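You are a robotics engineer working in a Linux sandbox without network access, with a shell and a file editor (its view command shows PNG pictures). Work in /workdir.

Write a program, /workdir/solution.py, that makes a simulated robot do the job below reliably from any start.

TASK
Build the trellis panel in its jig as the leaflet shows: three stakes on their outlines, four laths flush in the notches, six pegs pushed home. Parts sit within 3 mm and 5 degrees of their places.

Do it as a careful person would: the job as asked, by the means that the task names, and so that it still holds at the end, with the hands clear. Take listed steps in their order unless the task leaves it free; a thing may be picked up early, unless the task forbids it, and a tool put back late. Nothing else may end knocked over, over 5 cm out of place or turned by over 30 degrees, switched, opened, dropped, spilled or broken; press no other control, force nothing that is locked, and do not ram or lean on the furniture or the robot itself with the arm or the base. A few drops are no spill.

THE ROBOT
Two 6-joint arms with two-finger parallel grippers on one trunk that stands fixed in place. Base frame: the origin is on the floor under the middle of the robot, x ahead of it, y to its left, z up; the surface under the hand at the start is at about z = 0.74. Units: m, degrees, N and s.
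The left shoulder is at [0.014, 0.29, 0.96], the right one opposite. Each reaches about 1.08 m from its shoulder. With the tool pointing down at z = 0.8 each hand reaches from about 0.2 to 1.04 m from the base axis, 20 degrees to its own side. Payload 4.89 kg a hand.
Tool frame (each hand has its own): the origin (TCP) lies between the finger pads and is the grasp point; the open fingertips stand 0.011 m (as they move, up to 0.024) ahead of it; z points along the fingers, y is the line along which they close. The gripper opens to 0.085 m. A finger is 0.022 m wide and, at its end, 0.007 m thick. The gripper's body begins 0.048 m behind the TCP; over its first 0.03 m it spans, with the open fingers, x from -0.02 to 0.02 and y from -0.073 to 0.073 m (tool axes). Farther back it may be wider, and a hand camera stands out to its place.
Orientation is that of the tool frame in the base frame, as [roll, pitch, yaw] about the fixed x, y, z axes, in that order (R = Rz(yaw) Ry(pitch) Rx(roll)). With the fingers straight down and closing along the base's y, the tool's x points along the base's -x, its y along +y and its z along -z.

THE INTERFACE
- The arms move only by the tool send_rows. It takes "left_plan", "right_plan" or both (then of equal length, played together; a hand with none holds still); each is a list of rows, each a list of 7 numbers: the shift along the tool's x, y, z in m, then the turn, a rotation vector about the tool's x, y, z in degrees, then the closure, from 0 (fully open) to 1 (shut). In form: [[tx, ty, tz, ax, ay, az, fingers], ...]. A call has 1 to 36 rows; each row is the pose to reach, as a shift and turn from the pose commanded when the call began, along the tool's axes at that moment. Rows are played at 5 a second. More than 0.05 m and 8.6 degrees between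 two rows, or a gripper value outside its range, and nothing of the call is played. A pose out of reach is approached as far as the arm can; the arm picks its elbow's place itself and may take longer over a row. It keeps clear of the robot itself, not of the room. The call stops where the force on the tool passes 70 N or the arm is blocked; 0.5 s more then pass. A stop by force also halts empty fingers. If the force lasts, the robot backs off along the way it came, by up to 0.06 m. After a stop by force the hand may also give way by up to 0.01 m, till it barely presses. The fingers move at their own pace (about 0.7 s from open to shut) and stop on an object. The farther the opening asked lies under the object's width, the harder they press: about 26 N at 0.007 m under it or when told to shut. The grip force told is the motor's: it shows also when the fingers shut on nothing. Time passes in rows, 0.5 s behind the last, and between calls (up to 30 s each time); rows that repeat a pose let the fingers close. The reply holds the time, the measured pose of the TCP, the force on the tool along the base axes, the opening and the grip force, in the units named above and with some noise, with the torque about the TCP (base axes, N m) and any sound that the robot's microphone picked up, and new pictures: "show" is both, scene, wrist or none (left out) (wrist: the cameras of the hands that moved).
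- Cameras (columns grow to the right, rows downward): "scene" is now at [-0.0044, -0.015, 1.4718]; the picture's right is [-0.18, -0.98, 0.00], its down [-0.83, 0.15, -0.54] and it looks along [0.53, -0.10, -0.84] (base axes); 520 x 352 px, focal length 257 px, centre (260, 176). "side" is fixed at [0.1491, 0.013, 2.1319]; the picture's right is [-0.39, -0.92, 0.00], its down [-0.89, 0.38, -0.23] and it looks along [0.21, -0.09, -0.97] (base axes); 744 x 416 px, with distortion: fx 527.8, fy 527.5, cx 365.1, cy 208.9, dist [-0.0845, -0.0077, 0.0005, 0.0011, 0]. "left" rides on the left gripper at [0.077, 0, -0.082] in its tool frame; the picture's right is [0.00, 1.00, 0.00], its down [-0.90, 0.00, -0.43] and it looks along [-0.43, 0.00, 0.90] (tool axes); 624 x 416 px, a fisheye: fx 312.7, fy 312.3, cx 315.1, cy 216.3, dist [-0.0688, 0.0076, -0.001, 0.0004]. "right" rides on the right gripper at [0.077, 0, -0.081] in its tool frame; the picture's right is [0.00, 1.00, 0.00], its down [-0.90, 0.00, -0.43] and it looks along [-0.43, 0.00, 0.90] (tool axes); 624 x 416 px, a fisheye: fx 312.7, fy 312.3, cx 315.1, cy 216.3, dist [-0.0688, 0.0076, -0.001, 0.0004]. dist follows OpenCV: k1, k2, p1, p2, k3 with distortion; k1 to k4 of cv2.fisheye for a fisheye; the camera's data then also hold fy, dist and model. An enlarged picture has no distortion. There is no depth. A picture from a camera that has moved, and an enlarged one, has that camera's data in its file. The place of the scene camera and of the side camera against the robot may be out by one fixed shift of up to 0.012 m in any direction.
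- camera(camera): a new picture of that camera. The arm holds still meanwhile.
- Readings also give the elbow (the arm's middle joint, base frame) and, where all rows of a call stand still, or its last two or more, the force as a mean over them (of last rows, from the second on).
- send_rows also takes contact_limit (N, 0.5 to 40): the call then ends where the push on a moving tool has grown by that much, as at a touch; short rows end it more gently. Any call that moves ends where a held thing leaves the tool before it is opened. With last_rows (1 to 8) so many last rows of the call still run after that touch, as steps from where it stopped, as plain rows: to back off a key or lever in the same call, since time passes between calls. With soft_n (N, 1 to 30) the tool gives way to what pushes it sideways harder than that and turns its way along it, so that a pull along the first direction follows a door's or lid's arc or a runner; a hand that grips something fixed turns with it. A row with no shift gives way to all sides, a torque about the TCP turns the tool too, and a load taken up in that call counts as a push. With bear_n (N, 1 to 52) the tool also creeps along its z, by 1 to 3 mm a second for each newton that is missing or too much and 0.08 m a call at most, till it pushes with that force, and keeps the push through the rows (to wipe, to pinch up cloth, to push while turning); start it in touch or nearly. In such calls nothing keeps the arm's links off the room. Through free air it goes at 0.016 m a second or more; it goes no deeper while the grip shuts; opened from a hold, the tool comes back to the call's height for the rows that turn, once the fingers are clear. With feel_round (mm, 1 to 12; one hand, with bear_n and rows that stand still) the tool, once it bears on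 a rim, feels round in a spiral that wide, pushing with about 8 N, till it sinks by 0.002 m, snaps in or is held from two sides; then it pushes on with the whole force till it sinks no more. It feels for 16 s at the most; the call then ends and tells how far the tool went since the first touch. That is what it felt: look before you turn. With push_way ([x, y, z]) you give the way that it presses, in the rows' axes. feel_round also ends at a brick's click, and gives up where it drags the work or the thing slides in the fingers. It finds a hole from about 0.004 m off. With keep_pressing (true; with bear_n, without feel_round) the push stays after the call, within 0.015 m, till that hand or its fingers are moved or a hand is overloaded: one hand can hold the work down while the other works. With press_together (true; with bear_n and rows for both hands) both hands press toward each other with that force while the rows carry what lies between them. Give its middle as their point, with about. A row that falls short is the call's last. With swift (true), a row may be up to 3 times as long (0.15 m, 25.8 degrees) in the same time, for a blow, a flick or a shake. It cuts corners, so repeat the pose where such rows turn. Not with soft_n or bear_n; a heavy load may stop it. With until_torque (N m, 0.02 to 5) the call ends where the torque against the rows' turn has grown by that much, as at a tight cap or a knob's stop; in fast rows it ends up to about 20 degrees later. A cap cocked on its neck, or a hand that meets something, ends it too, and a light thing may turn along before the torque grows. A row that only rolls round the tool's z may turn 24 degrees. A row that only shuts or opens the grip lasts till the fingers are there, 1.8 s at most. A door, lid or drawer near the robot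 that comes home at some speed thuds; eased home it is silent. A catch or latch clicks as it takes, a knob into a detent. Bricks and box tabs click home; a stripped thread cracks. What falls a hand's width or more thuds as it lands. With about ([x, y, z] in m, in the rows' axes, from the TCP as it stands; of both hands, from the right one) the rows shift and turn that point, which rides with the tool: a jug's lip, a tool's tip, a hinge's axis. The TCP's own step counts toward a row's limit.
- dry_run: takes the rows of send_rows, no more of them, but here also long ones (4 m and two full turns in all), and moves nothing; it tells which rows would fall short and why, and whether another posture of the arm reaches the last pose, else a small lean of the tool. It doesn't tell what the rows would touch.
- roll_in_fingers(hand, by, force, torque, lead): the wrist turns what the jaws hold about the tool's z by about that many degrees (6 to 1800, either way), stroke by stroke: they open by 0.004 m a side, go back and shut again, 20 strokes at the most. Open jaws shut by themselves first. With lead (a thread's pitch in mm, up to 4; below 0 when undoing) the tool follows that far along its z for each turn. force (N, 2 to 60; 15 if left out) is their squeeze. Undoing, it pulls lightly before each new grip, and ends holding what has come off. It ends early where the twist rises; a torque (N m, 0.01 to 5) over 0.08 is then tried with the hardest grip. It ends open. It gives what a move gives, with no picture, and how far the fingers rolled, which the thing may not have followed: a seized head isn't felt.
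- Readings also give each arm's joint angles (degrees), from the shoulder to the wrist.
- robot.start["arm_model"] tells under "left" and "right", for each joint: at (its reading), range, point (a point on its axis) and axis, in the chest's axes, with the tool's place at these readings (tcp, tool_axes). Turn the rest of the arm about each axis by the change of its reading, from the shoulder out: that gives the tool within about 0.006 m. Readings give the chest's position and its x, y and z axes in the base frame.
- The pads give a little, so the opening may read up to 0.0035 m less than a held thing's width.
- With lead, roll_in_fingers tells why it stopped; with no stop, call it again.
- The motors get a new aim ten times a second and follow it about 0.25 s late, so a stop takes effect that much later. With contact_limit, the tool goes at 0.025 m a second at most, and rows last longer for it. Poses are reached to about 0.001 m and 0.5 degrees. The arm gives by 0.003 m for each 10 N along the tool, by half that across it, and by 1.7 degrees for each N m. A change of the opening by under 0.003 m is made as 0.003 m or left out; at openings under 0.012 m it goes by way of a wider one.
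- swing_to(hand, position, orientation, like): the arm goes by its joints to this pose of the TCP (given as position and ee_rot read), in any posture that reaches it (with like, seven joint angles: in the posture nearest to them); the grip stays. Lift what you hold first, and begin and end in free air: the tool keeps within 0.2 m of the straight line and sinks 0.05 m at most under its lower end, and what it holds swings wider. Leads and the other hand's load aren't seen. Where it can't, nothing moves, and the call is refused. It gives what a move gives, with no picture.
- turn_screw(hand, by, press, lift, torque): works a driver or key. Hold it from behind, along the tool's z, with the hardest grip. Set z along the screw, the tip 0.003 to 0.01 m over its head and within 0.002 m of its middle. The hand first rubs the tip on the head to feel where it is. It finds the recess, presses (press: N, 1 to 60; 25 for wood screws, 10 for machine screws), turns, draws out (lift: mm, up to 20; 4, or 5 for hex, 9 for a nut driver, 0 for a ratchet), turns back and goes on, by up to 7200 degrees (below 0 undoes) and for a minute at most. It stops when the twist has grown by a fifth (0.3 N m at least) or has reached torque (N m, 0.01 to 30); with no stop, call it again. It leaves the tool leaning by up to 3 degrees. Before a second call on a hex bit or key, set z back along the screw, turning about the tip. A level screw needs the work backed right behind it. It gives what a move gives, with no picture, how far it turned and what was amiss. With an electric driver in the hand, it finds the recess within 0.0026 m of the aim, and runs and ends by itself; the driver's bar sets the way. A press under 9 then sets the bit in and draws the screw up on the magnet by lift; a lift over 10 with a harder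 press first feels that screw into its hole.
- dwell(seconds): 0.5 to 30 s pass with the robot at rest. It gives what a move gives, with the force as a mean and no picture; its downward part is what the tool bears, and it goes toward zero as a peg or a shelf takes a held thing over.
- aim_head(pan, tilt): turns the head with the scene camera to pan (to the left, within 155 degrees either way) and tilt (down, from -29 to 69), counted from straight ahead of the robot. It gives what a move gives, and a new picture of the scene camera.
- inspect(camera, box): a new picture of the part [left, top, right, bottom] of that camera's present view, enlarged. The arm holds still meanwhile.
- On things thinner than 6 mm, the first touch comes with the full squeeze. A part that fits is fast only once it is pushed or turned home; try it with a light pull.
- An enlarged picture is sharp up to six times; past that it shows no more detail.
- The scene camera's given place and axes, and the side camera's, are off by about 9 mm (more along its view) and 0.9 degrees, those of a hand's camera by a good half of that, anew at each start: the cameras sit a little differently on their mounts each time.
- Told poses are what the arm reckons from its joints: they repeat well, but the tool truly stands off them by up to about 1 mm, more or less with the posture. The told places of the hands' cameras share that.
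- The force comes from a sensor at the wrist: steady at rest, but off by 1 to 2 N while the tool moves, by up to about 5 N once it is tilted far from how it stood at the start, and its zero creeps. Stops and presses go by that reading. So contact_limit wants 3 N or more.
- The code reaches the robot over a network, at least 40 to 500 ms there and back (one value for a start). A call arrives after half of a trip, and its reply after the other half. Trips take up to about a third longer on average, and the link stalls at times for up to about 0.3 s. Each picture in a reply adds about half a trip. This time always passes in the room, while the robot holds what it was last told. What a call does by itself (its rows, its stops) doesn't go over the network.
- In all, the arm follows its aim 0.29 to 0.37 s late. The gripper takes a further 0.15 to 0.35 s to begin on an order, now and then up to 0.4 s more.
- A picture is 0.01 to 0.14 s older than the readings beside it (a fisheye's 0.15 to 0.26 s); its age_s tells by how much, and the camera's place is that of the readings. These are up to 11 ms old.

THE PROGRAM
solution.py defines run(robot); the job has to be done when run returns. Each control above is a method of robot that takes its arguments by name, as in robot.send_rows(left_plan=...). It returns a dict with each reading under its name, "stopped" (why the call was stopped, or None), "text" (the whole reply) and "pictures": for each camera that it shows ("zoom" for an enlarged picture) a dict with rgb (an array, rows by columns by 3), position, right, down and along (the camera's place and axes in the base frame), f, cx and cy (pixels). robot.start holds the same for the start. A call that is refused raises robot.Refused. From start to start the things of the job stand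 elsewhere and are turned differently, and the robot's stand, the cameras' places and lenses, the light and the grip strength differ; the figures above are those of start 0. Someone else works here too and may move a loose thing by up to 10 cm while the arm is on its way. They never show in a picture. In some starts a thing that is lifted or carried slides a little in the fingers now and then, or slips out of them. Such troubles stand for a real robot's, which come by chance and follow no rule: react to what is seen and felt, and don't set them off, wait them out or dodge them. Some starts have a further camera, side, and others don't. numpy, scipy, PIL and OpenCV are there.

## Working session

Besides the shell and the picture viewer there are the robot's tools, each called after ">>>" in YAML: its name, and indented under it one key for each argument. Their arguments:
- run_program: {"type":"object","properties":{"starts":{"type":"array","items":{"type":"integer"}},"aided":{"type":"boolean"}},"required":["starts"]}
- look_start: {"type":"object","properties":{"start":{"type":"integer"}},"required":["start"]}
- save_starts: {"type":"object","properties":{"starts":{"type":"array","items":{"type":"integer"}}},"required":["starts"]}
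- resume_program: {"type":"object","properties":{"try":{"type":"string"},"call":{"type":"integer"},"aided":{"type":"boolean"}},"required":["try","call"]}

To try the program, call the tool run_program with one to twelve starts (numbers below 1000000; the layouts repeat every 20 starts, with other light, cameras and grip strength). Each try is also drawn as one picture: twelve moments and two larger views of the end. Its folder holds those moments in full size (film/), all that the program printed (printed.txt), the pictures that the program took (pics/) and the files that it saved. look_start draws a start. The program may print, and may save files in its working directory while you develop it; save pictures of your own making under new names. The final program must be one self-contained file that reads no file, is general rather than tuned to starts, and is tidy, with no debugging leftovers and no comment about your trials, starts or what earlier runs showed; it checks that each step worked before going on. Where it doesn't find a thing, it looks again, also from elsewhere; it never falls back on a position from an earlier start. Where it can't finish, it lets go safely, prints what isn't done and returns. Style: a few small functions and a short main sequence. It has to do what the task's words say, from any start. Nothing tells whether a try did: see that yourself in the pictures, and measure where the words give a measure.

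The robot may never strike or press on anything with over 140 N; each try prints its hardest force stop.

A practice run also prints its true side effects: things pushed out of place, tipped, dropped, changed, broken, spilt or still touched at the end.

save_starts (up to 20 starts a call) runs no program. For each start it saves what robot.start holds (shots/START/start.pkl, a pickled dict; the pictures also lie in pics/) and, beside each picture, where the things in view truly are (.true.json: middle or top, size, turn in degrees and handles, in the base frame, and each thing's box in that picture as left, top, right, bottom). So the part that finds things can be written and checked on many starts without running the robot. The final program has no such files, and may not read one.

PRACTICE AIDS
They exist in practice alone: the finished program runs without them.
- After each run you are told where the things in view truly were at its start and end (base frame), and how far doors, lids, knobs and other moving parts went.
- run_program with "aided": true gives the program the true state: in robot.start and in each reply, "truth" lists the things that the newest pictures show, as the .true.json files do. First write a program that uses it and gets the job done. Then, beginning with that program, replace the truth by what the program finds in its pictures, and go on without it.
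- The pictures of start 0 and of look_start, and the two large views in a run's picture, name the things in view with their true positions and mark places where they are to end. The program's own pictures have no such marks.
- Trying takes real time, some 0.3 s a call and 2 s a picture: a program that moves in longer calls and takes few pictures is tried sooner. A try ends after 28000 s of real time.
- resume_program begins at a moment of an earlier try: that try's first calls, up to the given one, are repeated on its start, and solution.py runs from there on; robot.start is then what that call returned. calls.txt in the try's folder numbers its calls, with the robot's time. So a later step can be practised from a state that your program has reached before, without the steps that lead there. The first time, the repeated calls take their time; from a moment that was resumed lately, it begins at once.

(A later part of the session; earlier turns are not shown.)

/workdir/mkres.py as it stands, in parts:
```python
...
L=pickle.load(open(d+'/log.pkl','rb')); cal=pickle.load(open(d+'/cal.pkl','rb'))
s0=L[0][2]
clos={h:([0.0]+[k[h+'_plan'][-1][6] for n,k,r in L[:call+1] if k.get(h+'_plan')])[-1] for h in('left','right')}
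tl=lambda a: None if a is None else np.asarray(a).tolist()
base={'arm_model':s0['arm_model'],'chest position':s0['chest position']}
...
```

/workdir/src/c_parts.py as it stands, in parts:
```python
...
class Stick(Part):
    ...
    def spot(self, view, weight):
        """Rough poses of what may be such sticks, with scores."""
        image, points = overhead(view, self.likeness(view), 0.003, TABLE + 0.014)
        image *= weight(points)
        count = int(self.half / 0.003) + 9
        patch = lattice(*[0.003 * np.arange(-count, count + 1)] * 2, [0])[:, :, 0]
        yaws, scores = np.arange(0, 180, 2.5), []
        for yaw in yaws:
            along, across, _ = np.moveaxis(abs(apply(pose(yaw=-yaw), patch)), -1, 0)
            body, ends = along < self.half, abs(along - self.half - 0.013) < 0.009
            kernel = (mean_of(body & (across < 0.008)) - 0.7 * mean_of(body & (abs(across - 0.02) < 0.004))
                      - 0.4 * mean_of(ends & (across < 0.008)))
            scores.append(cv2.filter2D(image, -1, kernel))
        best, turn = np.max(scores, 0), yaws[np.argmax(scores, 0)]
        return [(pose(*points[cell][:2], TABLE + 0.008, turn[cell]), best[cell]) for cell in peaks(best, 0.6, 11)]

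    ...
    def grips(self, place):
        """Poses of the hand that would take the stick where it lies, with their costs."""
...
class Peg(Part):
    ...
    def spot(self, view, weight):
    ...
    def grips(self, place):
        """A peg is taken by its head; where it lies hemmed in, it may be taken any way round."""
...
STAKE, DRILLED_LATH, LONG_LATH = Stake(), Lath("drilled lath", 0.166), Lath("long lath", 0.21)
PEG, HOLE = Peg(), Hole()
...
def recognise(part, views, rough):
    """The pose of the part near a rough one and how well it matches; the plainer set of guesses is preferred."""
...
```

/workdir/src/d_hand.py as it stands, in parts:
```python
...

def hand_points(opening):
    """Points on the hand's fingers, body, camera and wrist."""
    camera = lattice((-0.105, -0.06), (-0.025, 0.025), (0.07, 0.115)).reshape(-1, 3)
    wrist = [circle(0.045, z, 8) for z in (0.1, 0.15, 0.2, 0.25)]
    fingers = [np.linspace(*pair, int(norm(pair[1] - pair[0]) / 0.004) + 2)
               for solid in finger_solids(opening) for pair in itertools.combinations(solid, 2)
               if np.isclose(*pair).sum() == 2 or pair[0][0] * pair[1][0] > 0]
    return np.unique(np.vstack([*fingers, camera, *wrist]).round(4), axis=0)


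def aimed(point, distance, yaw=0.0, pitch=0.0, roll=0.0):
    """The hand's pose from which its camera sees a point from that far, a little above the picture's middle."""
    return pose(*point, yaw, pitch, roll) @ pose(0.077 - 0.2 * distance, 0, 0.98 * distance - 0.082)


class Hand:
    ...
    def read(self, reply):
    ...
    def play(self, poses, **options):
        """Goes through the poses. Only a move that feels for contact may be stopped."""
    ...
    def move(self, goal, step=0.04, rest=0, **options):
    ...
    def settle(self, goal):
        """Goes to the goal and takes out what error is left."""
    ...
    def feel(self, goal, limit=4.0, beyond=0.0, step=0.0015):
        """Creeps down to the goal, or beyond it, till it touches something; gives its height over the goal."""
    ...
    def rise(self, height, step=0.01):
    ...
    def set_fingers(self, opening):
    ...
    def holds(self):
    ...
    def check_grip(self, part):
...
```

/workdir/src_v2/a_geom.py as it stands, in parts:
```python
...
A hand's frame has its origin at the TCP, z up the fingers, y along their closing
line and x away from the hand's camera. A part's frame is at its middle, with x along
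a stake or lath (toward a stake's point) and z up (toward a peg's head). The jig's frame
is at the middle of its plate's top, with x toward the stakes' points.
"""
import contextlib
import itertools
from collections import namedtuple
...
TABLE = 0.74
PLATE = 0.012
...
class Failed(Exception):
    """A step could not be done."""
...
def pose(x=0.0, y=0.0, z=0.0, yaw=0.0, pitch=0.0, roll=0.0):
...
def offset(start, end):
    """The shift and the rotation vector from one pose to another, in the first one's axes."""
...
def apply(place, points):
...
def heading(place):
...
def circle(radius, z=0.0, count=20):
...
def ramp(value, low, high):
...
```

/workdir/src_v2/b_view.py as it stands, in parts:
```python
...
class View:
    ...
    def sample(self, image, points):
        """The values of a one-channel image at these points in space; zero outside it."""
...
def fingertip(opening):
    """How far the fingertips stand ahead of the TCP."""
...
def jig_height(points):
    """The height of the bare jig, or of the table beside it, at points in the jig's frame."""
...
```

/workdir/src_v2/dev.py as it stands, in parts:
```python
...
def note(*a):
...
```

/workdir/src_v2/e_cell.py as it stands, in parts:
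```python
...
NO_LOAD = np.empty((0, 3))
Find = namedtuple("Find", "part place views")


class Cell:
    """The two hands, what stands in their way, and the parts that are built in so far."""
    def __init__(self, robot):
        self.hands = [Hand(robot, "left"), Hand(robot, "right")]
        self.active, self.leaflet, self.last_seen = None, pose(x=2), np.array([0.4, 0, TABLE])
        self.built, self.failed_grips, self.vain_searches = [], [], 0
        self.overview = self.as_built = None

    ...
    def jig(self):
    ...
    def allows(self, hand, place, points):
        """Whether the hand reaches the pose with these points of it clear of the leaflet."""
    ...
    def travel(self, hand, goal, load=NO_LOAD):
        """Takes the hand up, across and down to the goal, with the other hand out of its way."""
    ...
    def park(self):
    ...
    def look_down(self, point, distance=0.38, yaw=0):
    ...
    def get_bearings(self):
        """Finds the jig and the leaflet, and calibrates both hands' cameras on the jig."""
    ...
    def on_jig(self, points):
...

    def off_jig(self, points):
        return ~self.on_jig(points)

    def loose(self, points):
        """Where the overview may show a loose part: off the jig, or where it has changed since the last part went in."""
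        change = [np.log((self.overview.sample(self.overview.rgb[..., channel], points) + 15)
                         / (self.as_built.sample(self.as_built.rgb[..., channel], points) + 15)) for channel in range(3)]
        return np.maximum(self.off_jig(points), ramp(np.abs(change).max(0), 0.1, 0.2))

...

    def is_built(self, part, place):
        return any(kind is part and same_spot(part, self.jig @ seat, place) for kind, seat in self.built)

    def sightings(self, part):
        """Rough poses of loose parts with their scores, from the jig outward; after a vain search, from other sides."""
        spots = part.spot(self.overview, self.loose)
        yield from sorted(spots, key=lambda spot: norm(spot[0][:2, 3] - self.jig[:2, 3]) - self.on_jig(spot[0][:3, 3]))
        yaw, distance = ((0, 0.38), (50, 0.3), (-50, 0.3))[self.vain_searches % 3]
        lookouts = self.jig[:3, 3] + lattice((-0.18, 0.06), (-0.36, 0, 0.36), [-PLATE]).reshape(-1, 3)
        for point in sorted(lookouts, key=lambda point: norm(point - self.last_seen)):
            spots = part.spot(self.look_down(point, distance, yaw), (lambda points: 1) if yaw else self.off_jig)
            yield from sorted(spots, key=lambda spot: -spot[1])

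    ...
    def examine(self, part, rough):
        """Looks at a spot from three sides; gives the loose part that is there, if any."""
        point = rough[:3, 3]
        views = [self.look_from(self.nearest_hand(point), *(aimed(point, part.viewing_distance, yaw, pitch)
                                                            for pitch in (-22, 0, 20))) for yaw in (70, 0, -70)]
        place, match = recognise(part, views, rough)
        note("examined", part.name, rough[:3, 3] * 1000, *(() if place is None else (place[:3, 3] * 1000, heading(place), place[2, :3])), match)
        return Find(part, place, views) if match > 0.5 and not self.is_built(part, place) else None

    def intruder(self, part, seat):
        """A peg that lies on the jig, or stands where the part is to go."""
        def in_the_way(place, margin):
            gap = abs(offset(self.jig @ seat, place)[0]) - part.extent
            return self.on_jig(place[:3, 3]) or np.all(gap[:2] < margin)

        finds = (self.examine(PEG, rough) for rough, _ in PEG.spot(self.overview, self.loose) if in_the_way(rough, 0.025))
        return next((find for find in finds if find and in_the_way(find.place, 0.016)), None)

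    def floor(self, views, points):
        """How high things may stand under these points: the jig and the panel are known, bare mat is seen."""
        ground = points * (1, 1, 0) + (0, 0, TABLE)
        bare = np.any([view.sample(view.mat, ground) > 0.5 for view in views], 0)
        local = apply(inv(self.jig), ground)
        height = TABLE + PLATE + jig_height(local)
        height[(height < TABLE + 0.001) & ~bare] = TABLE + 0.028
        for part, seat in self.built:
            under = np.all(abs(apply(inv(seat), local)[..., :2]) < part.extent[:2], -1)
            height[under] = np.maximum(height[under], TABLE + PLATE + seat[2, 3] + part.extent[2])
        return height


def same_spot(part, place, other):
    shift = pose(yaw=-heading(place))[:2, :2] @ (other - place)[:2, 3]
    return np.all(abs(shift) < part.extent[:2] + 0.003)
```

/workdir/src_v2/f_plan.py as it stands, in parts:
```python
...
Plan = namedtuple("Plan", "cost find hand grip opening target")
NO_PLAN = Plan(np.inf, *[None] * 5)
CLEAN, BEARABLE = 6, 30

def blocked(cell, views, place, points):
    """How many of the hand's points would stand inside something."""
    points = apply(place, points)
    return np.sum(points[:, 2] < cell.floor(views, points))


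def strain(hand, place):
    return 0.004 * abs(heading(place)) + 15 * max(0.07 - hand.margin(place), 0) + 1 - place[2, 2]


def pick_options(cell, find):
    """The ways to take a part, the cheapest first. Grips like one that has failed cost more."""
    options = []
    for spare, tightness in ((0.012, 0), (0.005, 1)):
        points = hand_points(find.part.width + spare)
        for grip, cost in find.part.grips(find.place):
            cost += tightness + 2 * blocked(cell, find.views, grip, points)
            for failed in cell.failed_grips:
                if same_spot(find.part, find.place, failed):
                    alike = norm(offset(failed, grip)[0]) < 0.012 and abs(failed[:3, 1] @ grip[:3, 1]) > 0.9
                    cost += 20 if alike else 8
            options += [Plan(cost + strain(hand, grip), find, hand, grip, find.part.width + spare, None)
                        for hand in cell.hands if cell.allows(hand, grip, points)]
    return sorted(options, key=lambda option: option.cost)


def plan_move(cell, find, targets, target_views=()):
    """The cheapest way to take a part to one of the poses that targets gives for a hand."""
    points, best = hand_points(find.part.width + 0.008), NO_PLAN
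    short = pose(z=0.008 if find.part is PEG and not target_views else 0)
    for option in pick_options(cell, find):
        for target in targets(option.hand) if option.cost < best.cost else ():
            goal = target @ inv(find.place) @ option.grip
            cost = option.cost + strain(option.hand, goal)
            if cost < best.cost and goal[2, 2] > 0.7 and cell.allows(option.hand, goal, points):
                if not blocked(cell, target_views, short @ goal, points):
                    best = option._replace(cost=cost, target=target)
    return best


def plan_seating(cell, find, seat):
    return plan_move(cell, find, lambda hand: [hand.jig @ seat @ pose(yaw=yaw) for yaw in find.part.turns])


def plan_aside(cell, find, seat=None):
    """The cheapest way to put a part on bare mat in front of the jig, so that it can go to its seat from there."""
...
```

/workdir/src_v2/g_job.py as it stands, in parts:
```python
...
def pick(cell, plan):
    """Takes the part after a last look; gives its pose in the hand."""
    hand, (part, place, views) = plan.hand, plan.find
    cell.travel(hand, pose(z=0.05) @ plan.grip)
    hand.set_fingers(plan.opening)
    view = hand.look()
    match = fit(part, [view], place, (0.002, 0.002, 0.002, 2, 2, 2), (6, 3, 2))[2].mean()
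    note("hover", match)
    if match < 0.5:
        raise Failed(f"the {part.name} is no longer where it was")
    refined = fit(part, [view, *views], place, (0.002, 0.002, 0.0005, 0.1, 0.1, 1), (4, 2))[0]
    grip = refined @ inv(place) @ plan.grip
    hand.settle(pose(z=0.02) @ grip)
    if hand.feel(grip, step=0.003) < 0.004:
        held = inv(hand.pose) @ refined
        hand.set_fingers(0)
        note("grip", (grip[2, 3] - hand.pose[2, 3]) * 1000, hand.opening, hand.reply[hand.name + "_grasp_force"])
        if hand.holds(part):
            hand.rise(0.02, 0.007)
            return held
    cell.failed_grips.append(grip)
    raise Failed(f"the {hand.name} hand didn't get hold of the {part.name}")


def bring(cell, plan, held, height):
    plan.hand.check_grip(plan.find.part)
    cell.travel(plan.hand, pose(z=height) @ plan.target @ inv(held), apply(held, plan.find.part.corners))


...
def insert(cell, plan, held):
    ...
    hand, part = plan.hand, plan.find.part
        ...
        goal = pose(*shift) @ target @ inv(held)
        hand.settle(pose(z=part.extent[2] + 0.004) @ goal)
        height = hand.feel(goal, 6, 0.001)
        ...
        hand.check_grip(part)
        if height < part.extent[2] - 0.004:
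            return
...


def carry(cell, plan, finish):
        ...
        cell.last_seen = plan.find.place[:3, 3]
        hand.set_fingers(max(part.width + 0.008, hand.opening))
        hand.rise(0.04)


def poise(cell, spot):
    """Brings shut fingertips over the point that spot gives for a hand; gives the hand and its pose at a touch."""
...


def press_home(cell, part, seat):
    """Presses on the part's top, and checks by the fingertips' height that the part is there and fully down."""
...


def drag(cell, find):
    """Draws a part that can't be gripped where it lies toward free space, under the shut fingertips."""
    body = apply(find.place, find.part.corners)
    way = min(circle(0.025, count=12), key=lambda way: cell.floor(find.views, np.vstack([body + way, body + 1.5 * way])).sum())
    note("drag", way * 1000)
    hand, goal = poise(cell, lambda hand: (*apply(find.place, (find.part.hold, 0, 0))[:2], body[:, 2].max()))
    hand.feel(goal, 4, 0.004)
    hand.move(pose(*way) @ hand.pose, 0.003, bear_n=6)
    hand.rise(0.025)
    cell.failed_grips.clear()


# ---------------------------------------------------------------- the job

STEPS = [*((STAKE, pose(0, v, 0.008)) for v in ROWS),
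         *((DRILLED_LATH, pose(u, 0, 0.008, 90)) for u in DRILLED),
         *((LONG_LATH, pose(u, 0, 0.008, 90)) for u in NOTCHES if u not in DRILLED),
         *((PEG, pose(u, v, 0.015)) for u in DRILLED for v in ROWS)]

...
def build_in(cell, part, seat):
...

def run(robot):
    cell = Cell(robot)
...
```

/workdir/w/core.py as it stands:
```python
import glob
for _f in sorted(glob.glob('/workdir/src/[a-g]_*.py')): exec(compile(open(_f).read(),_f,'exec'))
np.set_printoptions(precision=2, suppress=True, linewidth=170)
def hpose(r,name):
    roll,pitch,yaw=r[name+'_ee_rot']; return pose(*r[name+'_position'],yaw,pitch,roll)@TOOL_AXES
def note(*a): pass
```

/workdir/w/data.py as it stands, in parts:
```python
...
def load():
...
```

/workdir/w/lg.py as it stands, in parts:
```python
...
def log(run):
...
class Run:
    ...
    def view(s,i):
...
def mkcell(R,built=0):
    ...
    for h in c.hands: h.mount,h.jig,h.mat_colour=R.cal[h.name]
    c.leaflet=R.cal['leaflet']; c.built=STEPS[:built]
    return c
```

```bash
cd /workdir && python - <<'E'
def sub(f,a,b,n=1):
    s=open('src/'+f).read(); assert s.count(a)>=1,(f,a); assert n==0 or s.count(a)==n,(f,a,s.count(a)); open('src/'+f,'w').write(s.replace(a,b))
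def cut(f,a,b,new):
    s=open('src/'+f).read(); i=s.index(a); j=s.index(b,i) if b else len(s); open('src/'+f,'w').write(s[:i]+new+s[j:])
cut('d_hand.py','    fingers = [np.linspace','\n\ndef aimed','''    fingers = [np.linspace(start, end, int(norm(end - start) / 0.004) + 2)
               for solid in finger_solids(opening) for start, end in itertools.combinations(solid, 2)]
    return np.vstack([*fingers, camera, *wrist])
''')
# ---- cell
sub('e_cell.py','self.built, self.failed_grips, self.vain_searches = [], [], 0','self.built, self.tried_grips, self.vain_searches = [], [], 0')
cut('e_cell.py','    def off_jig','    def loose','''    def off_jig(self, view, points):
        """Whether the view's rays through these points pass beside the panel."""
        return ~self.on_jig(points) & ~self.on_jig(points + 0.05 * (view.camera[:3, 3] - points))

''')
cut('e_cell.py','    def loose','    def is_built','''    def loose(self, view, points):
        """Where the overview may show a loose part: off the jig, or where it has changed since the last part went in."""
        change = [np.log((view.sample(view.rgb[..., channel], points) + 15)
                         / (self.as_built.sample(self.as_built.rgb[..., channel], points) + 15)) for channel in range(3)]
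        return np.maximum(self.off_jig(view, points), ramp(np.abs(change).max(0), 0.1, 0.2))

    def survey(self):
        self.overview = self.look_down(self.jig[:3, 3])
        self.as_built = self.as_built or self.overview

    def record(self, part, seat):
        self.built.append(Built(part, seat, self.as_built))
        self.as_built, self.tried_grips, self.vain_searches = None, [], 0

    def forget(self, built):
        self.built = [other for other in self.built if other is not built]
        self.as_built = built.view_before

''')
sub('e_cell.py','for kind, seat in self.built)','for kind, seat, _ in self.built)')
sub('e_cell.py','Find = namedtuple("Find", "part place views")\n','Find = namedtuple("Find", "part place views")\nBuilt = namedtuple("Built", "part seat view_before")\n')
sub('e_cell.py','(lambda points: 1) if yaw','(lambda view, points: 1) if yaw')
sub('c_parts.py','image *= weight(points)','image *= weight(view, points)',2)
sub('e_cell.py','match > 0.5 and','match > 0.55 and')
cut('e_cell.py','    def intruder','def same_spot','''    def intruder(self, part, seat):
        """A peg that lies on the jig, or stands where the part or the fingers beside it are to go."""
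        def in_the_way(place, doubt):
            gap = abs(offset(self.jig @ seat, place)[0]) - part.extent - doubt
            return self.on_jig(place[:3, 3]) or np.all(gap[:2] < (0.022, 0.026))

        finds = (self.examine(PEG, rough) for rough, _ in PEG.spot(self.overview, self.loose) if in_the_way(rough, 0.008))
        return next((find for find in finds if find and in_the_way(find.place, 0)), None)

    def known_floor(self, points):
        """The height of the bench, the jig or the panel under these points."""
        local = apply(inv(self.jig), points)
        height = jig_height(local)
        for part, seat, _ in self.built:
            under = np.all(abs(apply(inv(seat), local)[:, :2]) < part.extent[:2], -1)
            height[under] = np.maximum(height[under], seat[2, 3] + part.extent[2])
        return TABLE + PLATE + height

    def floor(self, views, points):
        """How high things may stand under these points; beside the jig, only mat that is seen counts as bare."""
        bare = np.any([view.sample(view.mat, points * (1, 1, 0) + (0, 0, TABLE)) > 0.5 for view in views], 0)
        height = self.known_floor(points)
        return np.where((height > TABLE + 0.001) | bare, height, TABLE + 0.028)


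''')
# ---- plan
cut('f_plan.py','def blocked','def strain','''def blocked(cell, views, place, points):
    """The area, in squares of 4 mm, where the hand's points may meet something; endless where they surely do."""
    points = apply(pose(z=0.002) @ place, points)
    points = points[points[:, 2] < TABLE + 0.045]
    if np.any(points[:, 2] < cell.known_floor(points)):
        return np.inf
    return len(np.unique(points[points[:, 2] < cell.floor(views, points), :2] // 0.004, axis=0))


''')
cut('f_plan.py','def pick_options','def plan_seating','''def pick_options(cell, find):
    """The ways to take a part, the cheapest first. Grips like one that was tried there before cost more."""
    part, place, views = find
    tried = [grip for spot, grip in cell.tried_grips if same_spot(part, place, spot)]
    options = []
    for grip, cost in part.grips(place):
        for other in tried:
            cost += 12 if norm(offset(other, grip)[0]) < 0.012 and abs(other[:3, 1] @ grip[:3, 1]) > 0.9 else 4
        width = 2 * abs(apply(inv(grip) @ place, part.corners)[:, 1]).max()
        for opening, tightness in ((round(width + 0.012, 3), 0), (round(width + 0.005, 3), 1)):
            points = hand_points(opening)
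            total = cost + tightness + blocked(cell, views, grip, points)
            options += [Plan(total + strain(hand, grip), find, hand, grip, opening, None)
                        for hand in cell.hands if total < BEARABLE and cell.allows(hand, grip, points)]
    return sorted(options, key=lambda option: option.cost)


def plan_move(cell, find, targets, target_views=()):
    """The cheapest way to take a part to one of the poses that targets gives for a hand.

    A peg may be let go of when it is half way into its hole.
    """
    points, best = hand_points(find.part.width + 0.008), NO_PLAN
    short = pose(z=0.007 if find.part is PEG and not target_views else 0)
    for option in pick_options(cell, find):
        for target in targets(option.hand) if option.cost < best.cost else ():
            goal = target @ inv(find.place) @ option.grip
            cost = option.cost + strain(option.hand, goal) if goal[2, 2] > 0.7 else np.inf
            if cost < best.cost and cell.allows(option.hand, goal, points):
                if not blocked(cell, target_views, short @ goal, points):
                    best = option._replace(cost=cost, target=target)
    return best


''')
sub('d_hand.py','def hand_points','@functools.lru_cache(maxsize=64)\ndef hand_points')
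sub('a_geom.py','import itertools','import functools\nimport itertools')
sub('a_geom.py',"A part's frame is at its middle, with x along\na stake or lath (toward a stake's point) and z up (toward a peg's head). The jig's frame\nis at","A stake's or lath's frame is at its middle,\nwith x along it (toward a stake's point) and z up; a peg's is in its head, with -z along its shaft.\nThe jig's frame is at")
# ---- job
cut('g_job.py','    hand.settle(pose(z=0.02) @ grip)','def bring','''    cell.tried_grips.append((place, grip))
    hand.settle(pose(z=0.02) @ grip)
    if hand.feel(grip, step=0.003) > 0.004:
        raise Failed(f"the {hand.name} hand meets something above the {part.name}")
    held = inv(hand.pose) @ refined
    hand.set_fingers(0)
    note("grip", (grip[2, 3] - hand.pose[2, 3]) * 1000, hand.opening, hand.reply[hand.name + "_grasp_force"])
    hand.check_grip(part)
    hand.rise(0.02, 0.007)
    return held


''')
sub('g_job.py','part.extent[2] + 0.004','part.depth + 0.004')
sub('g_job.py','part.extent[2] - 0.004','part.depth - 0.004')
sub('g_job.py','hand.holds(part)','hand.holds()')
sub('g_job.py','hand.set_fingers(max(part.width + 0.008, hand.opening))','hand.set_fingers(min(hand.opening + 0.008, plan.opening) if hand.closure == 1 else hand.opening)')
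cut('g_job.py','def poise','def press_home','''def poise(cell, spot, views=()):
    """Brings shut fingertips over the point that spot gives for a hand; gives the hand and its pose at a touch."""
    points, hands = hand_points(0), sorted(cell.hands, key=lambda hand: hand is not cell.active)
    options = [(hand, pose(*spot(hand), yaw) @ pose(x, y, fingertip(0)))
               for y, x, yaw, hand in itertools.product((0, 0.004, -0.004), (0, 0.008, -0.008), (0, 90, -90), hands)]
    costs = [blocked(cell, views, goal, points) if cell.allows(hand, goal, points) else np.inf for hand, goal in options]
    if min(costs) == np.inf:
        raise Failed("neither hand gets at the part")
    hand, goal = options[np.argmin(costs)]
    cell.travel(hand, pose(z=0.03) @ goal)
    hand.set_fingers(0)
    hand.settle(pose(z=0.015) @ goal)
    return hand, goal


''')
cut('g_job.py','def drag','# ---------------------------------------------------------------- the job','''def drag(cell, find):
    """Draws a part that can't be gripped where it lies toward free space, under the shut fingertips."""
    body = apply(find.place, find.part.corners)
    room = np.vstack([body + step for step in circle(0.012, count=8)])
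    way = min(np.vstack([circle(0.012, count=12), circle(0.025, count=12)]),
              key=lambda way: 8 * cell.floor(find.views, body + 0.5 * way).sum() + cell.floor(find.views, room + way).sum())
    note("drag", way * 1000)
    x, y, _ = apply(find.place, (find.part.hold, 0, 0))
    hand, goal = poise(cell, lambda hand: (x, y, body[:, 2].max()), find.views)
    if hand.feel(goal, 4, 0.004) < 0.004:
        hand.move(pose(*way) @ hand.pose, 0.003, bear_n=6)
    hand.rise(0.025)
    cell.tried_grips.clear()


''')
sub('g_job.py','pose(u, v, 0.015)','pose(u, v, 0.022)')
cut('g_job.py','def run(robot)',None,'''def check_again(cell):
    """Presses once more on the parts that nothing holds down, and builds in anew what has come out."""
    for built in [built for built in cell.built if built.part in (LONG_LATH, PEG)]:
        try:
            press_home(cell, built.part, built.seat)
        except Failed as trouble:
            print(f"{built.part.name}: {trouble}")
            cell.forget(built)
            build_in(cell, built.part, built.seat)


def run(robot):
    cell = Cell(robot)
    try:
        cell.get_bearings()
        for part, seat in STEPS:
            build_in(cell, part, seat)
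        check_again(cell)
        print("The panel is built.")
    except Failed as trouble:
        missing = [part.name for part, seat in STEPS if not any(seat is built.seat for built in cell.built)]
        print(f"Stopped, as {trouble}. Not in place: {', '.join(missing)}.")
    with contextlib.suppress(Failed):
        cell.park()
''')
E
sed -i 's/c.built=STEPS\[:built\]/c.built=[Built(p,s,None) for p,s in STEPS[:built]]/' w/lg.py
sh mk.sh && cd w && cat > t7.py <<'E'
from lg import *
import time
def show(n,p):
    if p.hand is None: print(n,'none'); return
    g=p.target@inv(p.find.place)@p.grip
    print(n,round(p.cost,1),p.hand.name,'head',round(heading(p.grip)),'cos',round(p.grip[2,2],2),p.opening,'off',apply(inv(p.grip),p.find.place[:3,3])*1000,'goal',round(heading(g)),round(g[2,2],2),p.target[:3,3]*1000)
for run,ids,front,rough in [('011_start1',(682,684,686),725,(.588,-.045)),('011_start1',(745,747,749),725,(.588,-.075)),('011_start7',(654,656,658),693,(.504,-.047)),('011_start7',(715,717,719),693,(.486,-.002)),('011_start11',(599,601,603),652,(.527,-.216)),('011_start11',(677,679,681),652,(.387,0))]:
    R=Run(run); c=mkcell(R,12); V=[R.view(i) for i in ids]
    t=time.time(); pl,m=recognise(PEG,V,pose(*rough,.754)); print(run,pl[:3,3]*1000,pl[:3,2],round(m,2),round(time.time()-t,1))
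    f=Find(PEG,pl,V); c.look_down=lambda *a: R.view(front)
    t=time.time(); show(' direct',plan_seating(c,f,STEPS[12][1])); t1=time.time(); show(' aside',plan_aside(c,f,STEPS[12][1])); print('  t',round(t1-t,1),round(time.time()-t1,1))
E
python t7.py
```

```text
011_start1 [595.5  -55.76 747.07] [ 0.96 -0.26 -0.  ] 0.81 2.1
 direct none
 aside 4.9 left head 15 cos 1.0 0.035 off [ 10.06  -3.5  -18.51] goal 15 1.0 [527.82   0.   747.31]
  t 0.2 4.5
011_start1 [589.7  -77.64 747.23] [ 0.97 -0.26 -0.01] 0.92 1.9
 direct none
 aside 0.1 left head -15 cos 1.0 0.026 off [  0.    0.  -18.5] goal 15 1.0 [527.82   0.   747.34]
  t 0.3 4.2
011_start7 [503.39 -46.84 746.59] [ 1.    0.01 -0.02] 0.91 1.5
 direct none
 aside 1.1 left head 1 cos 1.0 0.026 off [  0.    0.  -18.5] goal 31 1.0 [477.5    0.   747.39]
  t 0.4 4.4
011_start7 [484.61   1.32 746.6 ] [ 1.    0.02 -0.01] 0.89 1.5
 direct 1.1 right head 1 cos 0.53 0.026 off [  7.5   0.  -18.5] goal 0 0.84 [587.74 -15.21 774.01]
 aside 0.1 left head 1 cos 1.0 0.026 off [  0.    0.  -18.5] goal 31 1.0 [477.5    0.   747.33]
  t 0.3 5.0
011_start11 [ 526.23 -220.42  746.54] [-0.08  1.   -0.01] 0.64 1.7
 direct none
 aside 0.8 right head 94 cos 1.0 0.026 off [ -7.5   0.  -18.5] goal 4 1.0 [378.11   0.   747.34]
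  t 0.5 4.8
011_start11 [385.79   0.1  746.2 ] [ 1.    0.07 -0.01] 0.96 1.6
 direct 1.1 left head 4 cos 0.53 0.026 off [  7.5  -0.  -18.5] goal 0 0.84 [488.    85.52 774.26]
 aside 0.0 left head 4 cos 1.0 0.026 off [  0.    0.  -18.5] goal 4 1.0 [378.11   0.   747.36]
  t 0.3 4.7
```

```bash
cd /workdir && sed -i 's/hand.set_fingers(min(hand.opening + 0.008, plan.opening) if hand.closure == 1 else hand.opening)/hand.set_fingers(min(hand.opening + 0.008, plan.opening))/' src/g_job.py && cat > x/last.py <<'E'
def exp(cell):
    cell.built = [Built(p, s, None) for p, s in STEPS[:12]]
    cell.active = cell.hands[1]
    build_in(cell, *STEPS[12])
    check_again(cell)
    cell.park()
E
python mkres.py 011_start7 649 x/last.py && python -m py_compile solution.py
```

```text
(no output)
```

>>> resume_program:
  try: "011_start7"
  call: 649

```text
start 7: the program ran to its end; ended at 3049 s after 625 calls; force stops 0; side effects: none; picture: runs/012_start7/film.png
truly, at the start (base frame, m): notched stake middle [0.421, -0.132, 0.748], turned -93.0 degrees; notched stake middle [0.49, -0.058, 0.748], turned -90.0 degrees; notched stake middle [0.773, -0.338, 0.748], turned 89.0 degrees; drilled lath middle [0.637, 0.428, 0.748], turned -46.0 degrees; long lath middle [0.645, 0.164, 0.748], turned 5.0 degrees; long lath middle [0.628, 0.276, 0.748], turned -13.0 degrees; drilled lath middle [0.605, 0.21, 0.748], turned 180.0 degrees; wooden peg middle [0.451, -0.498, 0.754], turned -158.0 degrees; wooden peg middle [0.556, -0.046, 0.754], turned 136.0 degrees; wooden peg middle [0.557, -0.156, 0.754], turned 15.0 degrees; wooden peg middle [0.504, -0.374, 0.754], turned 121.0 degrees; wooden peg middle [0.501, -0.307, 0.754], turned -90.0 degrees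; wooden peg middle [0.46, -0.372, 0.754], turned -92.0 degrees; peg holder middle [0.615, -0.39, 0.751], turned -90.0 degrees; leaflet middle [0.916, -0.075, 0.873], turned -86.0 degrees; masking tape middle [0.97, 0.36, 0.752], turned -90.0 degrees
truly, at the end (base frame, m): notched stake middle [0.648, -0.09, 0.76], turned -90.0 degrees; notched stake middle [0.708, -0.09, 0.76], turned -90.0 degrees; notched stake middle [0.588, -0.09, 0.76], turned -90.0 degrees; drilled lath middle [0.648, -0.015, 0.76], turned 0.0 degrees; long lath middle [0.648, -0.165, 0.76], turned 0.0 degrees; long lath middle [0.648, -0.09, 0.76], turned 0.0 degrees; drilled lath middle [0.648, -0.24, 0.76], turned -180.0 degrees; wooden peg middle [0.648, -0.015, 0.767], turned -165.0 degrees; wooden peg middle [0.588, -0.015, 0.767], turned 134.0 degrees; wooden peg middle [0.708, -0.24, 0.767], turned 14.0 degrees; wooden peg middle [0.588, -0.24, 0.767], turned 127.0 degrees; wooden peg middle [0.647, -0.24, 0.767], turned -90.0 degrees; wooden peg middle [0.708, -0.014, 0.767], turned 75.0 degrees; grooved post middle [0.458, 0.785, 0.811], turned 0.0 degrees; grooved post middle [0.532, 0.785, 0.811], turned 90.0 degrees; post holder middle [0.495, 0.825, 0.754], turned -90.0 degrees
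peg: the left hand meets something above the peg
peg: the right hand meets something above the peg
peg: the left hand meets something above the peg
peg: the right hand meets something above the peg
peg: the peg's top is -10 mm from its place
```

```bash
cd /workdir && grep -v "examined" runs/012_start7/notes.txt | cut -c1-150 | head -50; cd w; python - <<'E'
from lg import *
R=Run('012_start7')
import re
k=[int(l.split()[0]) for l in open(R.dir+'/notes.txt') if 'meets' in l][0]
for i in range(k-9,k+1):
    n,kw,r=R.L[i]; h='left' if 'left_plan' in kw else 'right'; print(i,h,len(kw[h+'_plan']),kw.get('contact_limit'),np.array(r[h+'_position'])*1000,r[h+'_ee_rot'],r[h+'_width'],r[h+'_ft_force'],r[h+'_wrist_torque'],(r['stopped'] or '')[:60],r[h+'_elbow'])
E
```

```text
52 plans (np.float64(1.1), 'left', 1, np.float64(1.0), np.float64(0.026)) True
55 hover 0.932
61 grip -0.093 0.014 19.9
78 plans (np.float64(1.2), 'left', 31, np.float64(0.53), np.float64(0.026)) False
83 hover 1.0
89 FAILED the left hand meets something above the peg
135 plans (np.float64(13.2), 'left', 31, np.float64(0.53), np.float64(0.026)) (np.float64(4.1), 'left', 31, np.float64(1.0), np.float64(0.026)) False
138 hover 0.955
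144 grip -0.24 0.014 19.4
161 plans (np.float64(1.1), 'right', 1, np.float64(0.53), np.float64(0.026)) False
164 hover 1.0
170 FAILED the right hand meets something above the peg
218 plans (np.float64(13.1), 'right', 1, np.float64(0.53), np.float64(0.026)) (np.float64(4.0), 'left', 1, np.float64(1.0), np.float64(0.026)) False
221 hover 0.955
227 grip 0.307 0.014 19.6
246 plans (np.float64(1.1), 'left', 1, np.float64(0.53), np.float64(0.026)) False
249 hover 1.0
255 FAILED the left hand meets something above the peg
311 plans (np.float64(13.1), 'left', 1, np.float64(0.53), np.float64(0.026)) (np.float64(4.5), 'right', 1, np.float64(1.0), np.float64(0.026)) False
315 hover 1.0
321 grip 0.198 0.014 19.8
338 plans (np.float64(2.1), 'right', 2, np.float64(0.53), np.float64(0.026)) False
341 hover 1.0
347 FAILED the right hand meets something above the peg
398 plans (np.float64(14.1), 'right', 1, np.float64(0.53), np.float64(0.026)) (np.float64(4.5), 'left', 1, np.float64(0.97), np.float64(0.026)) False
401 hover 0.955
407 grip -0.241 0.014 19.5
426 plans (np.float64(1.1), 'left', 1, np.float64(0.53), np.float64(0.026)) False
429 hover 1.0
435 grip 0.236 0.014 20.1
440 in hand [ 0.8  -0.29  0.3 ] [-0.45  0.68 -0.  ] 0.886
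440 hole [-0.73 -0.25 -0.01] 0.85
445 lowered [4.55 0.45 6.67]
454 pressed 20 -0.33 1.2
461 pressed 20 -0.325 17.2
469 pressed 20 -0.027 -0.1
477 pressed 20 -0.576 16.2
485 pressed 20 -0.178 0.4
495 pressed 20 0.378 1.3
502 pressed 20 0.478 1.5
509 pressed 20 0.278 0.6
516 pressed 20 -10.02 0.1
552 plans (np.float64(0.9), 'right', -50, np.float64(1.0), np.float64(0.026)) True
556 hover 0.614
562 grip -0.179 0.014 20.1
579 plans (np.float64(2.6), 'right', 129, np.float64(0.53), np.float64(0.026)) False
583 hover 0.932
589 grip -0.061 0.014 19.7
595 in hand [ 0.37 -0.3   0.15] [0.05 1.84 0.  ] 1.0
595 hole [-0.02  0.86 -0.01] 1.0
80 left 17 None [485.4   5.8 817.5] [179.8, -57.7, -148.8] 0.0216 [0.0, 0.9, -1.3] [-0.16, 0.11, 0.14]  [0.3392, 0.334, 1.2692]
81 left 1 None [488.1   6.  813.2] [179.5, -58.1, -148.5] 0.0216 [-0.2, 0.9, -0.6] [-0.11, 0.01, 0.15]  [0.3431, 0.3331, 1.2649]
82 left 3 None [488.2   6.  812.8] [179.5, -58.1, -148.5] 0.0256 [-0.2, 0.5, -0.8] [-0.1, 0.03, 0.12]  [0.3431, 0.3331, 1.2649]
83 left 2 None [488.2   6.  812.8] [179.5, -58.1, -148.5] 0.0256 [-0.1, 1.1, -0.9] [-0.15, 0.05, 0.17]  [0.3431, 0.3331, 1.2649]
84 left 4 None [488.    6.  783.1] [-179.1, -57.9, -149.7] 0.0256 [-0.2, 0.4, -0.6] [-0.06, 0.01, 0.12]  [0.3552, 0.3301, 1.252]
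85 left 3 None [486.9   6.  782.9] [179.6, -58.1, -148.6] 0.0256 [-0.1, 0.8, -1.3] [-0.13, 0.09, 0.13]  [0.356, 0.3301, 1.2509]
86 left 3 None [488.1   6.2 783.2] [179.6, -58.1, -148.6] 0.0256 [-0.1, 0.8, -1.2] [-0.13, 0.09, 0.13]  [0.356, 0.3301, 1.2509]
87 left 3 None [488.    6.2 782.1] [-179.1, -57.9, -149.2] 0.0256 [-0.1, 0.8, -0.9] [-0.13, 0.04, 0.13]  [0.3549, 0.3311, 1.253]
88 left 7 4.0 [487.6   5.6 767.3] [-179.8, -57.6, -149.0] 0.0256 [0.3, 0.9, -1.2] [-0.15, 0.12, 0.11] stopped in row 7 (left hand): the force on the tool changed  [0.3622, 0.328, 1.2452]
89 left 5 None [487.2   5.6 807.4] [179.7, -58.1, -148.6] 0.0256 [0.1, 0.8, -1.3] [-0.13, 0.12, 0.1]  [0.345, 0.3328, 1.2629]
```

```bash
cd /workdir/w; tail -22 ../runs/012_start7/notes.txt | grep -v examined | tail -12| cut -c1-120; python - <<'E'
from lg import *
R=Run('012_start7')
for k in (88,169,254,346,434,588,445):
  for i in range(k-1,k+2):
    n,kw,r=R.L[i]; h='left' if 'left_plan' in kw else 'right'; print(i,h,len(kw[h+'_plan']),np.array(kw[h+'_plan'][-1][:3])*1000,kw.get('contact_limit'),np.array(r[h+'_position'])*1000,r[h+'_ee_rot'],r[h+'_width'],r[h+'_ft_force'],(r['stopped'] or '')[:18],r['clock'])
print(R.L[88][2]['text'][:900])
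E
```

```text
556 hover 0.614
562 grip -0.179 0.014 20.1
579 plans (np.float64(2.6), 'right', 129, np.float64(0.53), np.float64(0.026)) False
583 hover 0.932
589 grip -0.061 0.014 19.7
595 in hand [ 0.37 -0.3   0.15] [0.05 1.84 0.  ] 1.0
595 hole [-0.02  0.86 -0.01] 1.0
600 lowered [ 5.46 -0.25  7.39]
609 pressed 20 0.38 1.4
616 pressed 20 0.38 1.0
623 pressed 20 0.279 1.4
625 end 3048.7
87 left 3 [-0.02 -0.03  0.63] None [488.    6.2 782.1] [-179.1, -57.9, -149.2] 0.0256 [-0.1, 0.8, -0.9]  1669.3
88 left 7 [-16.07   0.08  10.6 ] 4.0 [487.6   5.6 767.3] [-179.8, -57.6, -149.0] 0.0256 [0.3, 0.9, -1.2] stopped in row 7 ( 1671.6
89 left 5 [ 33.77  -0.07 -21.43] None [487.2   5.6 807.4] [179.7, -58.1, -148.6] 0.0256 [0.1, 0.8, -1.3]  1673.5
168 right 3 [-0.28 -0.01 -0.67] None [490.2 -69.9 783. ] [-179.6, -58.0, -179.5] 0.0256 [0.0, 3.5, -2.4]  1882.5
169 right 7 [-17.08   0.09  11.13] 4.0 [490.3 -69.9 768.2] [-179.7, -57.8, -179.4] 0.0256 [-0.8, 4.0, -0.5] stopped in row 7 ( 1884.6
170 right 5 [ 33.85  -0.11 -21.31] None [490.  -70.1 808.5] [-179.6, -58.0, -179.5] 0.0256 [-0.6, 4.3, -2.3]  1886.6
253 left 3 [0.1  0.62 0.6 ] None [488.7  71.  781.1] [-179.6, -58.3, -179.6] 0.0256 [-0.4, 0.8, -1.9]  2109.4
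254 left 7 [-16.56  -0.23   9.61] 4.0 [489.8  70.8 767.3] [-179.9, -57.5, -179.4] 0.0256 [-0.5, 1.1, -1.9] stopped in row 7 ( 2111.6
255 left 5 [ 33.74  -0.04 -21.49] None [489.7  71.  807.8] [-179.9, -57.6, -179.4] 0.0256 [-0.6, 1.3, -2.9]  2113.6
345 right 3 [ 0.29 -0.5   0.64] None [ 489.8 -139.8  783. ] [179.4, -57.7, -177.9] 0.0256 [-0.1, 3.7, -1.4]  2370.4
346 right 7 [-16.94   0.27  10.8 ] 4.0 [ 490.  -139.6  768.3] [-179.7, -57.6, -178.6] 0.0256 [-0.1, 3.7, -0.8] stopped in row 7 ( 2372.7
347 right 5 [ 33.77  -0.11 -21.43] None [ 489.6 -139.8  808. ] [-179.6, -57.7, -178.7] 0.0256 [-1.0, 3.5, -2.7]  2374.7
433 left 3 [0.28 0.48 0.56] None [488.8 140.6 782.5] [179.8, -58.0, -179.3] 0.0264 [-0.6, 1.4, -2.9]  2613.1
434 left 7 [-17.67  -0.48  10.14] 4.0 [490.3 139.8 761.9] [179.8, -58.0, -179.3] 0.0264 [-0.7, 1.3, -2.3]  2615.4
435 left 3 [ 0. -0.  0.] None [490.3 139.8 761.9] [179.8, -58.0, -179.3] 0.0137 [-0.9, 1.5, -2.0]  2617.4
587 right 3 [-0.5  -0.02  0.26] None [470.2   9.  782.2] [179.9, -57.6, -50.7] 0.026 [0.6, -3.4, 0.5]  2969.8
588 right 7 [-16.68   0.13  10.22] 4.0 [470.1   9.3 762.8] [179.9, -58.1, -50.4] 0.026 [0.5, -3.1, 0.6]  2972.1
589 right 3 [0. 0. 0.] None [470.    9.3 762.7] [179.9, -58.1, -50.4] 0.0137 [0.5, -3.2, 0.7]  2974.3
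444 left 3 [-0.65  0.35  0.17] None [570.3 -15.2 804.1] [179.2, 33.9, 179.5] 0.0137 [1.6, -0.8, 1.2]  2632.9
445 left 14 [11.41 -0.49 16.15] 6 [569.9 -15.1 793.4] [179.2, 33.9, 179.0] 0.0137 [1.0, -0.6, 2.1] stopped in row 11  2635.9
446 left 3 [0. 0. 0.] None [569.9 -15.  793.4] [179.2, 33.9, 179.0] 0.0216 [1.3, -0.3, 1.6]  2637.9
clock: 1671.6
left_position: [0.4876, 0.0056, 0.7673]
left_ee_rot: [-179.8, -57.6, -149.0]
left_ft_force: [0.3, 0.9, -1.2]
left_wrist_torque: [-0.15, 0.12, 0.11]
left_width: 0.0256
left_grasp_force: 0.1
left_joint angles: [15.7, 47.9, 0.0, 86.5, 87.4, 51.9, 29.7]
left_elbow: [0.3622, 0.328, 1.2452]
right_position: [0.4186, -0.6196, 1.0807]
right_ee_rot: [180.0, -0.2, 179.5]
right_ft_force: [0.7, 0.1, -0.3]
right_wrist_torque: [-0.06, 0.11, -0.01]
right_width: 0.0852
right_grasp_force: 0.1
right_joint angles: [-48.1, -13.7, 0.0, 111.0, 97.2, 90.1, -47.6]
right_elbow: [-0.0019, -0.3411, 1.3731]
left joints allow a turn about the tool's z of: [200.0, -140.0]
chest position: [0.0002, -0.0001, 0.9599]
chest axes: [[1.0, 0.0, -0.0001], [0.0, 1.0, 0.0], [0.0001, 0.0, 1.0]]
head pan, tilt: [-0.3, 51.9]
stopped in row 7 (left hand): the force on the tool changed by as much as was asked; the comma
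```

```bash
cd /workdir; head -3 runs/012_start7/calls.txt; grep -n -E " (1669|1671)\." runs/012_start7/calls.txt; cat > x/e2.py <<'E'
def exp(cell):
    hand = cell.hands[0]
    top = hand.pose
    for z in (0.768, 0.766, 0.764, 0.763, 0.762, 0.761, 0.760, 0.759):
        goal = pose(z=z - top[2, 3]) @ top
        hand.move(goal, 0.003, rest=3)
        hand.play([goal] * 4)
        print(z, hand.pose[:3, 3] * 1000, hand.reply['left_ft_force'], hand.reply['left_wrist_torque'])
    for z in (0.766, 0.764, 0.763, 0.762, 0.761, 0.760, 0.758):
      for step in (0.003, 0.0015):
        hand.settle(top)
        goal = pose(z=z - top[2, 3]) @ top
        print(z, step, round(hand.feel(goal, step=step) * 1000, 1), (hand.reply['stopped'] or '')[:18])
    hand.settle(top)
E
python - <<'E'
s=open('/workdir/mkres.py').read()
s=s.replace("s0=L[0][2]\n","s0=L[0][2]\nif len(sys.argv)>4: s0=pickle.load(open('/workdir/runs/'+sys.argv[4]+'/log.pkl','rb'))[0][2]\n")
open('/workdir/mkres.py','w').write(s)
E
python mkres.py 012_start7 87 x/e2.py 011_start7
```

```text
1 1.5 s send_rows
2 5.0 s send_rows
3 6.4 s send_rows
736:736 1669.3 s send_rows
737:737 1671.6 s send_rows
```

>>> resume_program:
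  try: "012_start7"
  call: 736

```text
start 7: the program crashed; ended at 1693 s after 13 calls; force stops 1, the hardest at 75 N; side effects: tl stake2 is still touched; picture: runs/013_start7/film.png
truly, at the start (base frame, m): notched stake middle [0.421, -0.132, 0.748], turned -93.0 degrees; notched stake middle [0.49, -0.058, 0.748], turned -90.0 degrees; notched stake middle [0.773, -0.338, 0.748], turned 89.0 degrees; drilled lath middle [0.637, 0.428, 0.748], turned -46.0 degrees; long lath middle [0.645, 0.164, 0.748], turned 5.0 degrees; long lath middle [0.628, 0.276, 0.748], turned -13.0 degrees; drilled lath middle [0.605, 0.21, 0.748], turned 180.0 degrees; wooden peg middle [0.451, -0.498, 0.754], turned -158.0 degrees; wooden peg middle [0.556, -0.046, 0.754], turned 136.0 degrees; wooden peg middle [0.557, -0.156, 0.754], turned 15.0 degrees; wooden peg middle [0.504, -0.374, 0.754], turned 121.0 degrees; wooden peg middle [0.501, -0.307, 0.754], turned -90.0 degrees; wooden peg middle [0.46, -0.372, 0.754], turned -92.0 degrees; peg holder middle [0.615, -0.39, 0.751], turned -90.0 degrees; leaflet middle [0.916, -0.075, 0.873], turned -86.0 degrees; masking tape middle [0.97, 0.36, 0.752], turned -90.0 degrees
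truly, at the end (base frame, m): notched stake middle [0.648, -0.09, 0.76], turned -90.0 degrees; notched stake middle [0.708, -0.09, 0.76], turned -90.0 degrees; notched stake middle [0.588, -0.089, 0.76], turned -90.0 degrees; drilled lath middle [0.648, -0.015, 0.76], turned 0.0 degrees; long lath middle [0.648, -0.165, 0.76], turned 0.0 degrees; long lath middle [0.648, -0.09, 0.76], turned 0.0 degrees; drilled lath middle [0.648, -0.24, 0.76], turned 180.0 degrees; wooden peg middle [0.648, -0.015, 0.767], turned -159.0 degrees; wooden peg middle [0.472, -0.004, 0.747], turned 121.0 degrees; wooden peg middle [0.708, -0.24, 0.767], turned 14.0 degrees; wooden peg middle [0.588, -0.24, 0.767], turned 120.0 degrees; wooden peg middle [0.648, -0.24, 0.767], turned -92.0 degrees; wooden peg middle [0.708, -0.015, 0.767], turned -94.0 degrees; peg holder middle [0.615, -0.39, 0.751], turned -90.0 degrees; leaflet middle [0.916, -0.075, 0.873], turned -86.0 degrees
0.768 [487.9   5.7 767.6] [-0.1, 0.6, -0.8] [-0.11, 0.05, 0.12]
0.766 [488.    6.3 767.1] [-1.4, 0.5, 3.8] [0.06, -0.32, 0.15]
0.764 [488.1   5.8 766.1] [-4.1, 1.2, 13.9] [0.51, -1.31, 0.35]
0.763 [488.3   5.8 765.4] [-8.1, 2.7, 28.6] [1.09, -2.62, 0.62]
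0.762 [487.9   6.6 766.1] [-1.4, 1.5, 45.1] [1.77, -4.16, 0.35]
0.761 [486.2   6.8 766. ] [10.5, -1.2, 61.0] [2.3, -5.58, -0.23]
Traceback (most recent call last):
  File "solution.py", line 1214, in run
    try: _run(rec)
         ~~~~^^^^^
  File "solution.py", line 1227, in _run
    exp(cell)
    ~~~^^^^^^
  File "solution.py", line 1233, in exp
    hand.move(goal, 0.003, rest=3)
    ~~~~~~~~~^^^^^^^^^^^^^^^^^^^^^
  File "solution.py", line 661, in move
    self.play(self.path(self.pose, goal, step) + [goal] * rest, **options)
    ~~~~~~~~~^^^^^^^^^^^^^^^^^^^^^^^^^^^^^^^^^^^^^^^^^^^^^^^^^^^^^^^^^^^^^
  File "solution.py", line 658, in play
    raise Failed(self.reply["stopped"].split(";")[0])
<run_path>.Failed: stopped in row 4 (left hand): the force on the tool passed its limit at 75 N (the readings are from after the stop)
```

```bash
cd /workdir; ls runs/013_start7/film; python -c "
import cv2,glob
for f in sorted(glob.glob('runs/013_start7/film/*'))[-3:]: print(f,cv2.imread(f).shape)"
```

```text
00_1433s.png
01_1433s.png
02_1510s.png
03_1510s.png
04_1510s.png
05_1592s.png
06_1592s.png
07_1677s.png
08_1677s.png
09_1677s.png
10_1693s.png
11_1693s.png
runs/013_start7/film/09_1677s.png (400, 640, 3)
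runs/013_start7/film/10_1693s.png (400, 640, 3)
runs/013_start7/film/11_1693s.png (400, 640, 3)
```

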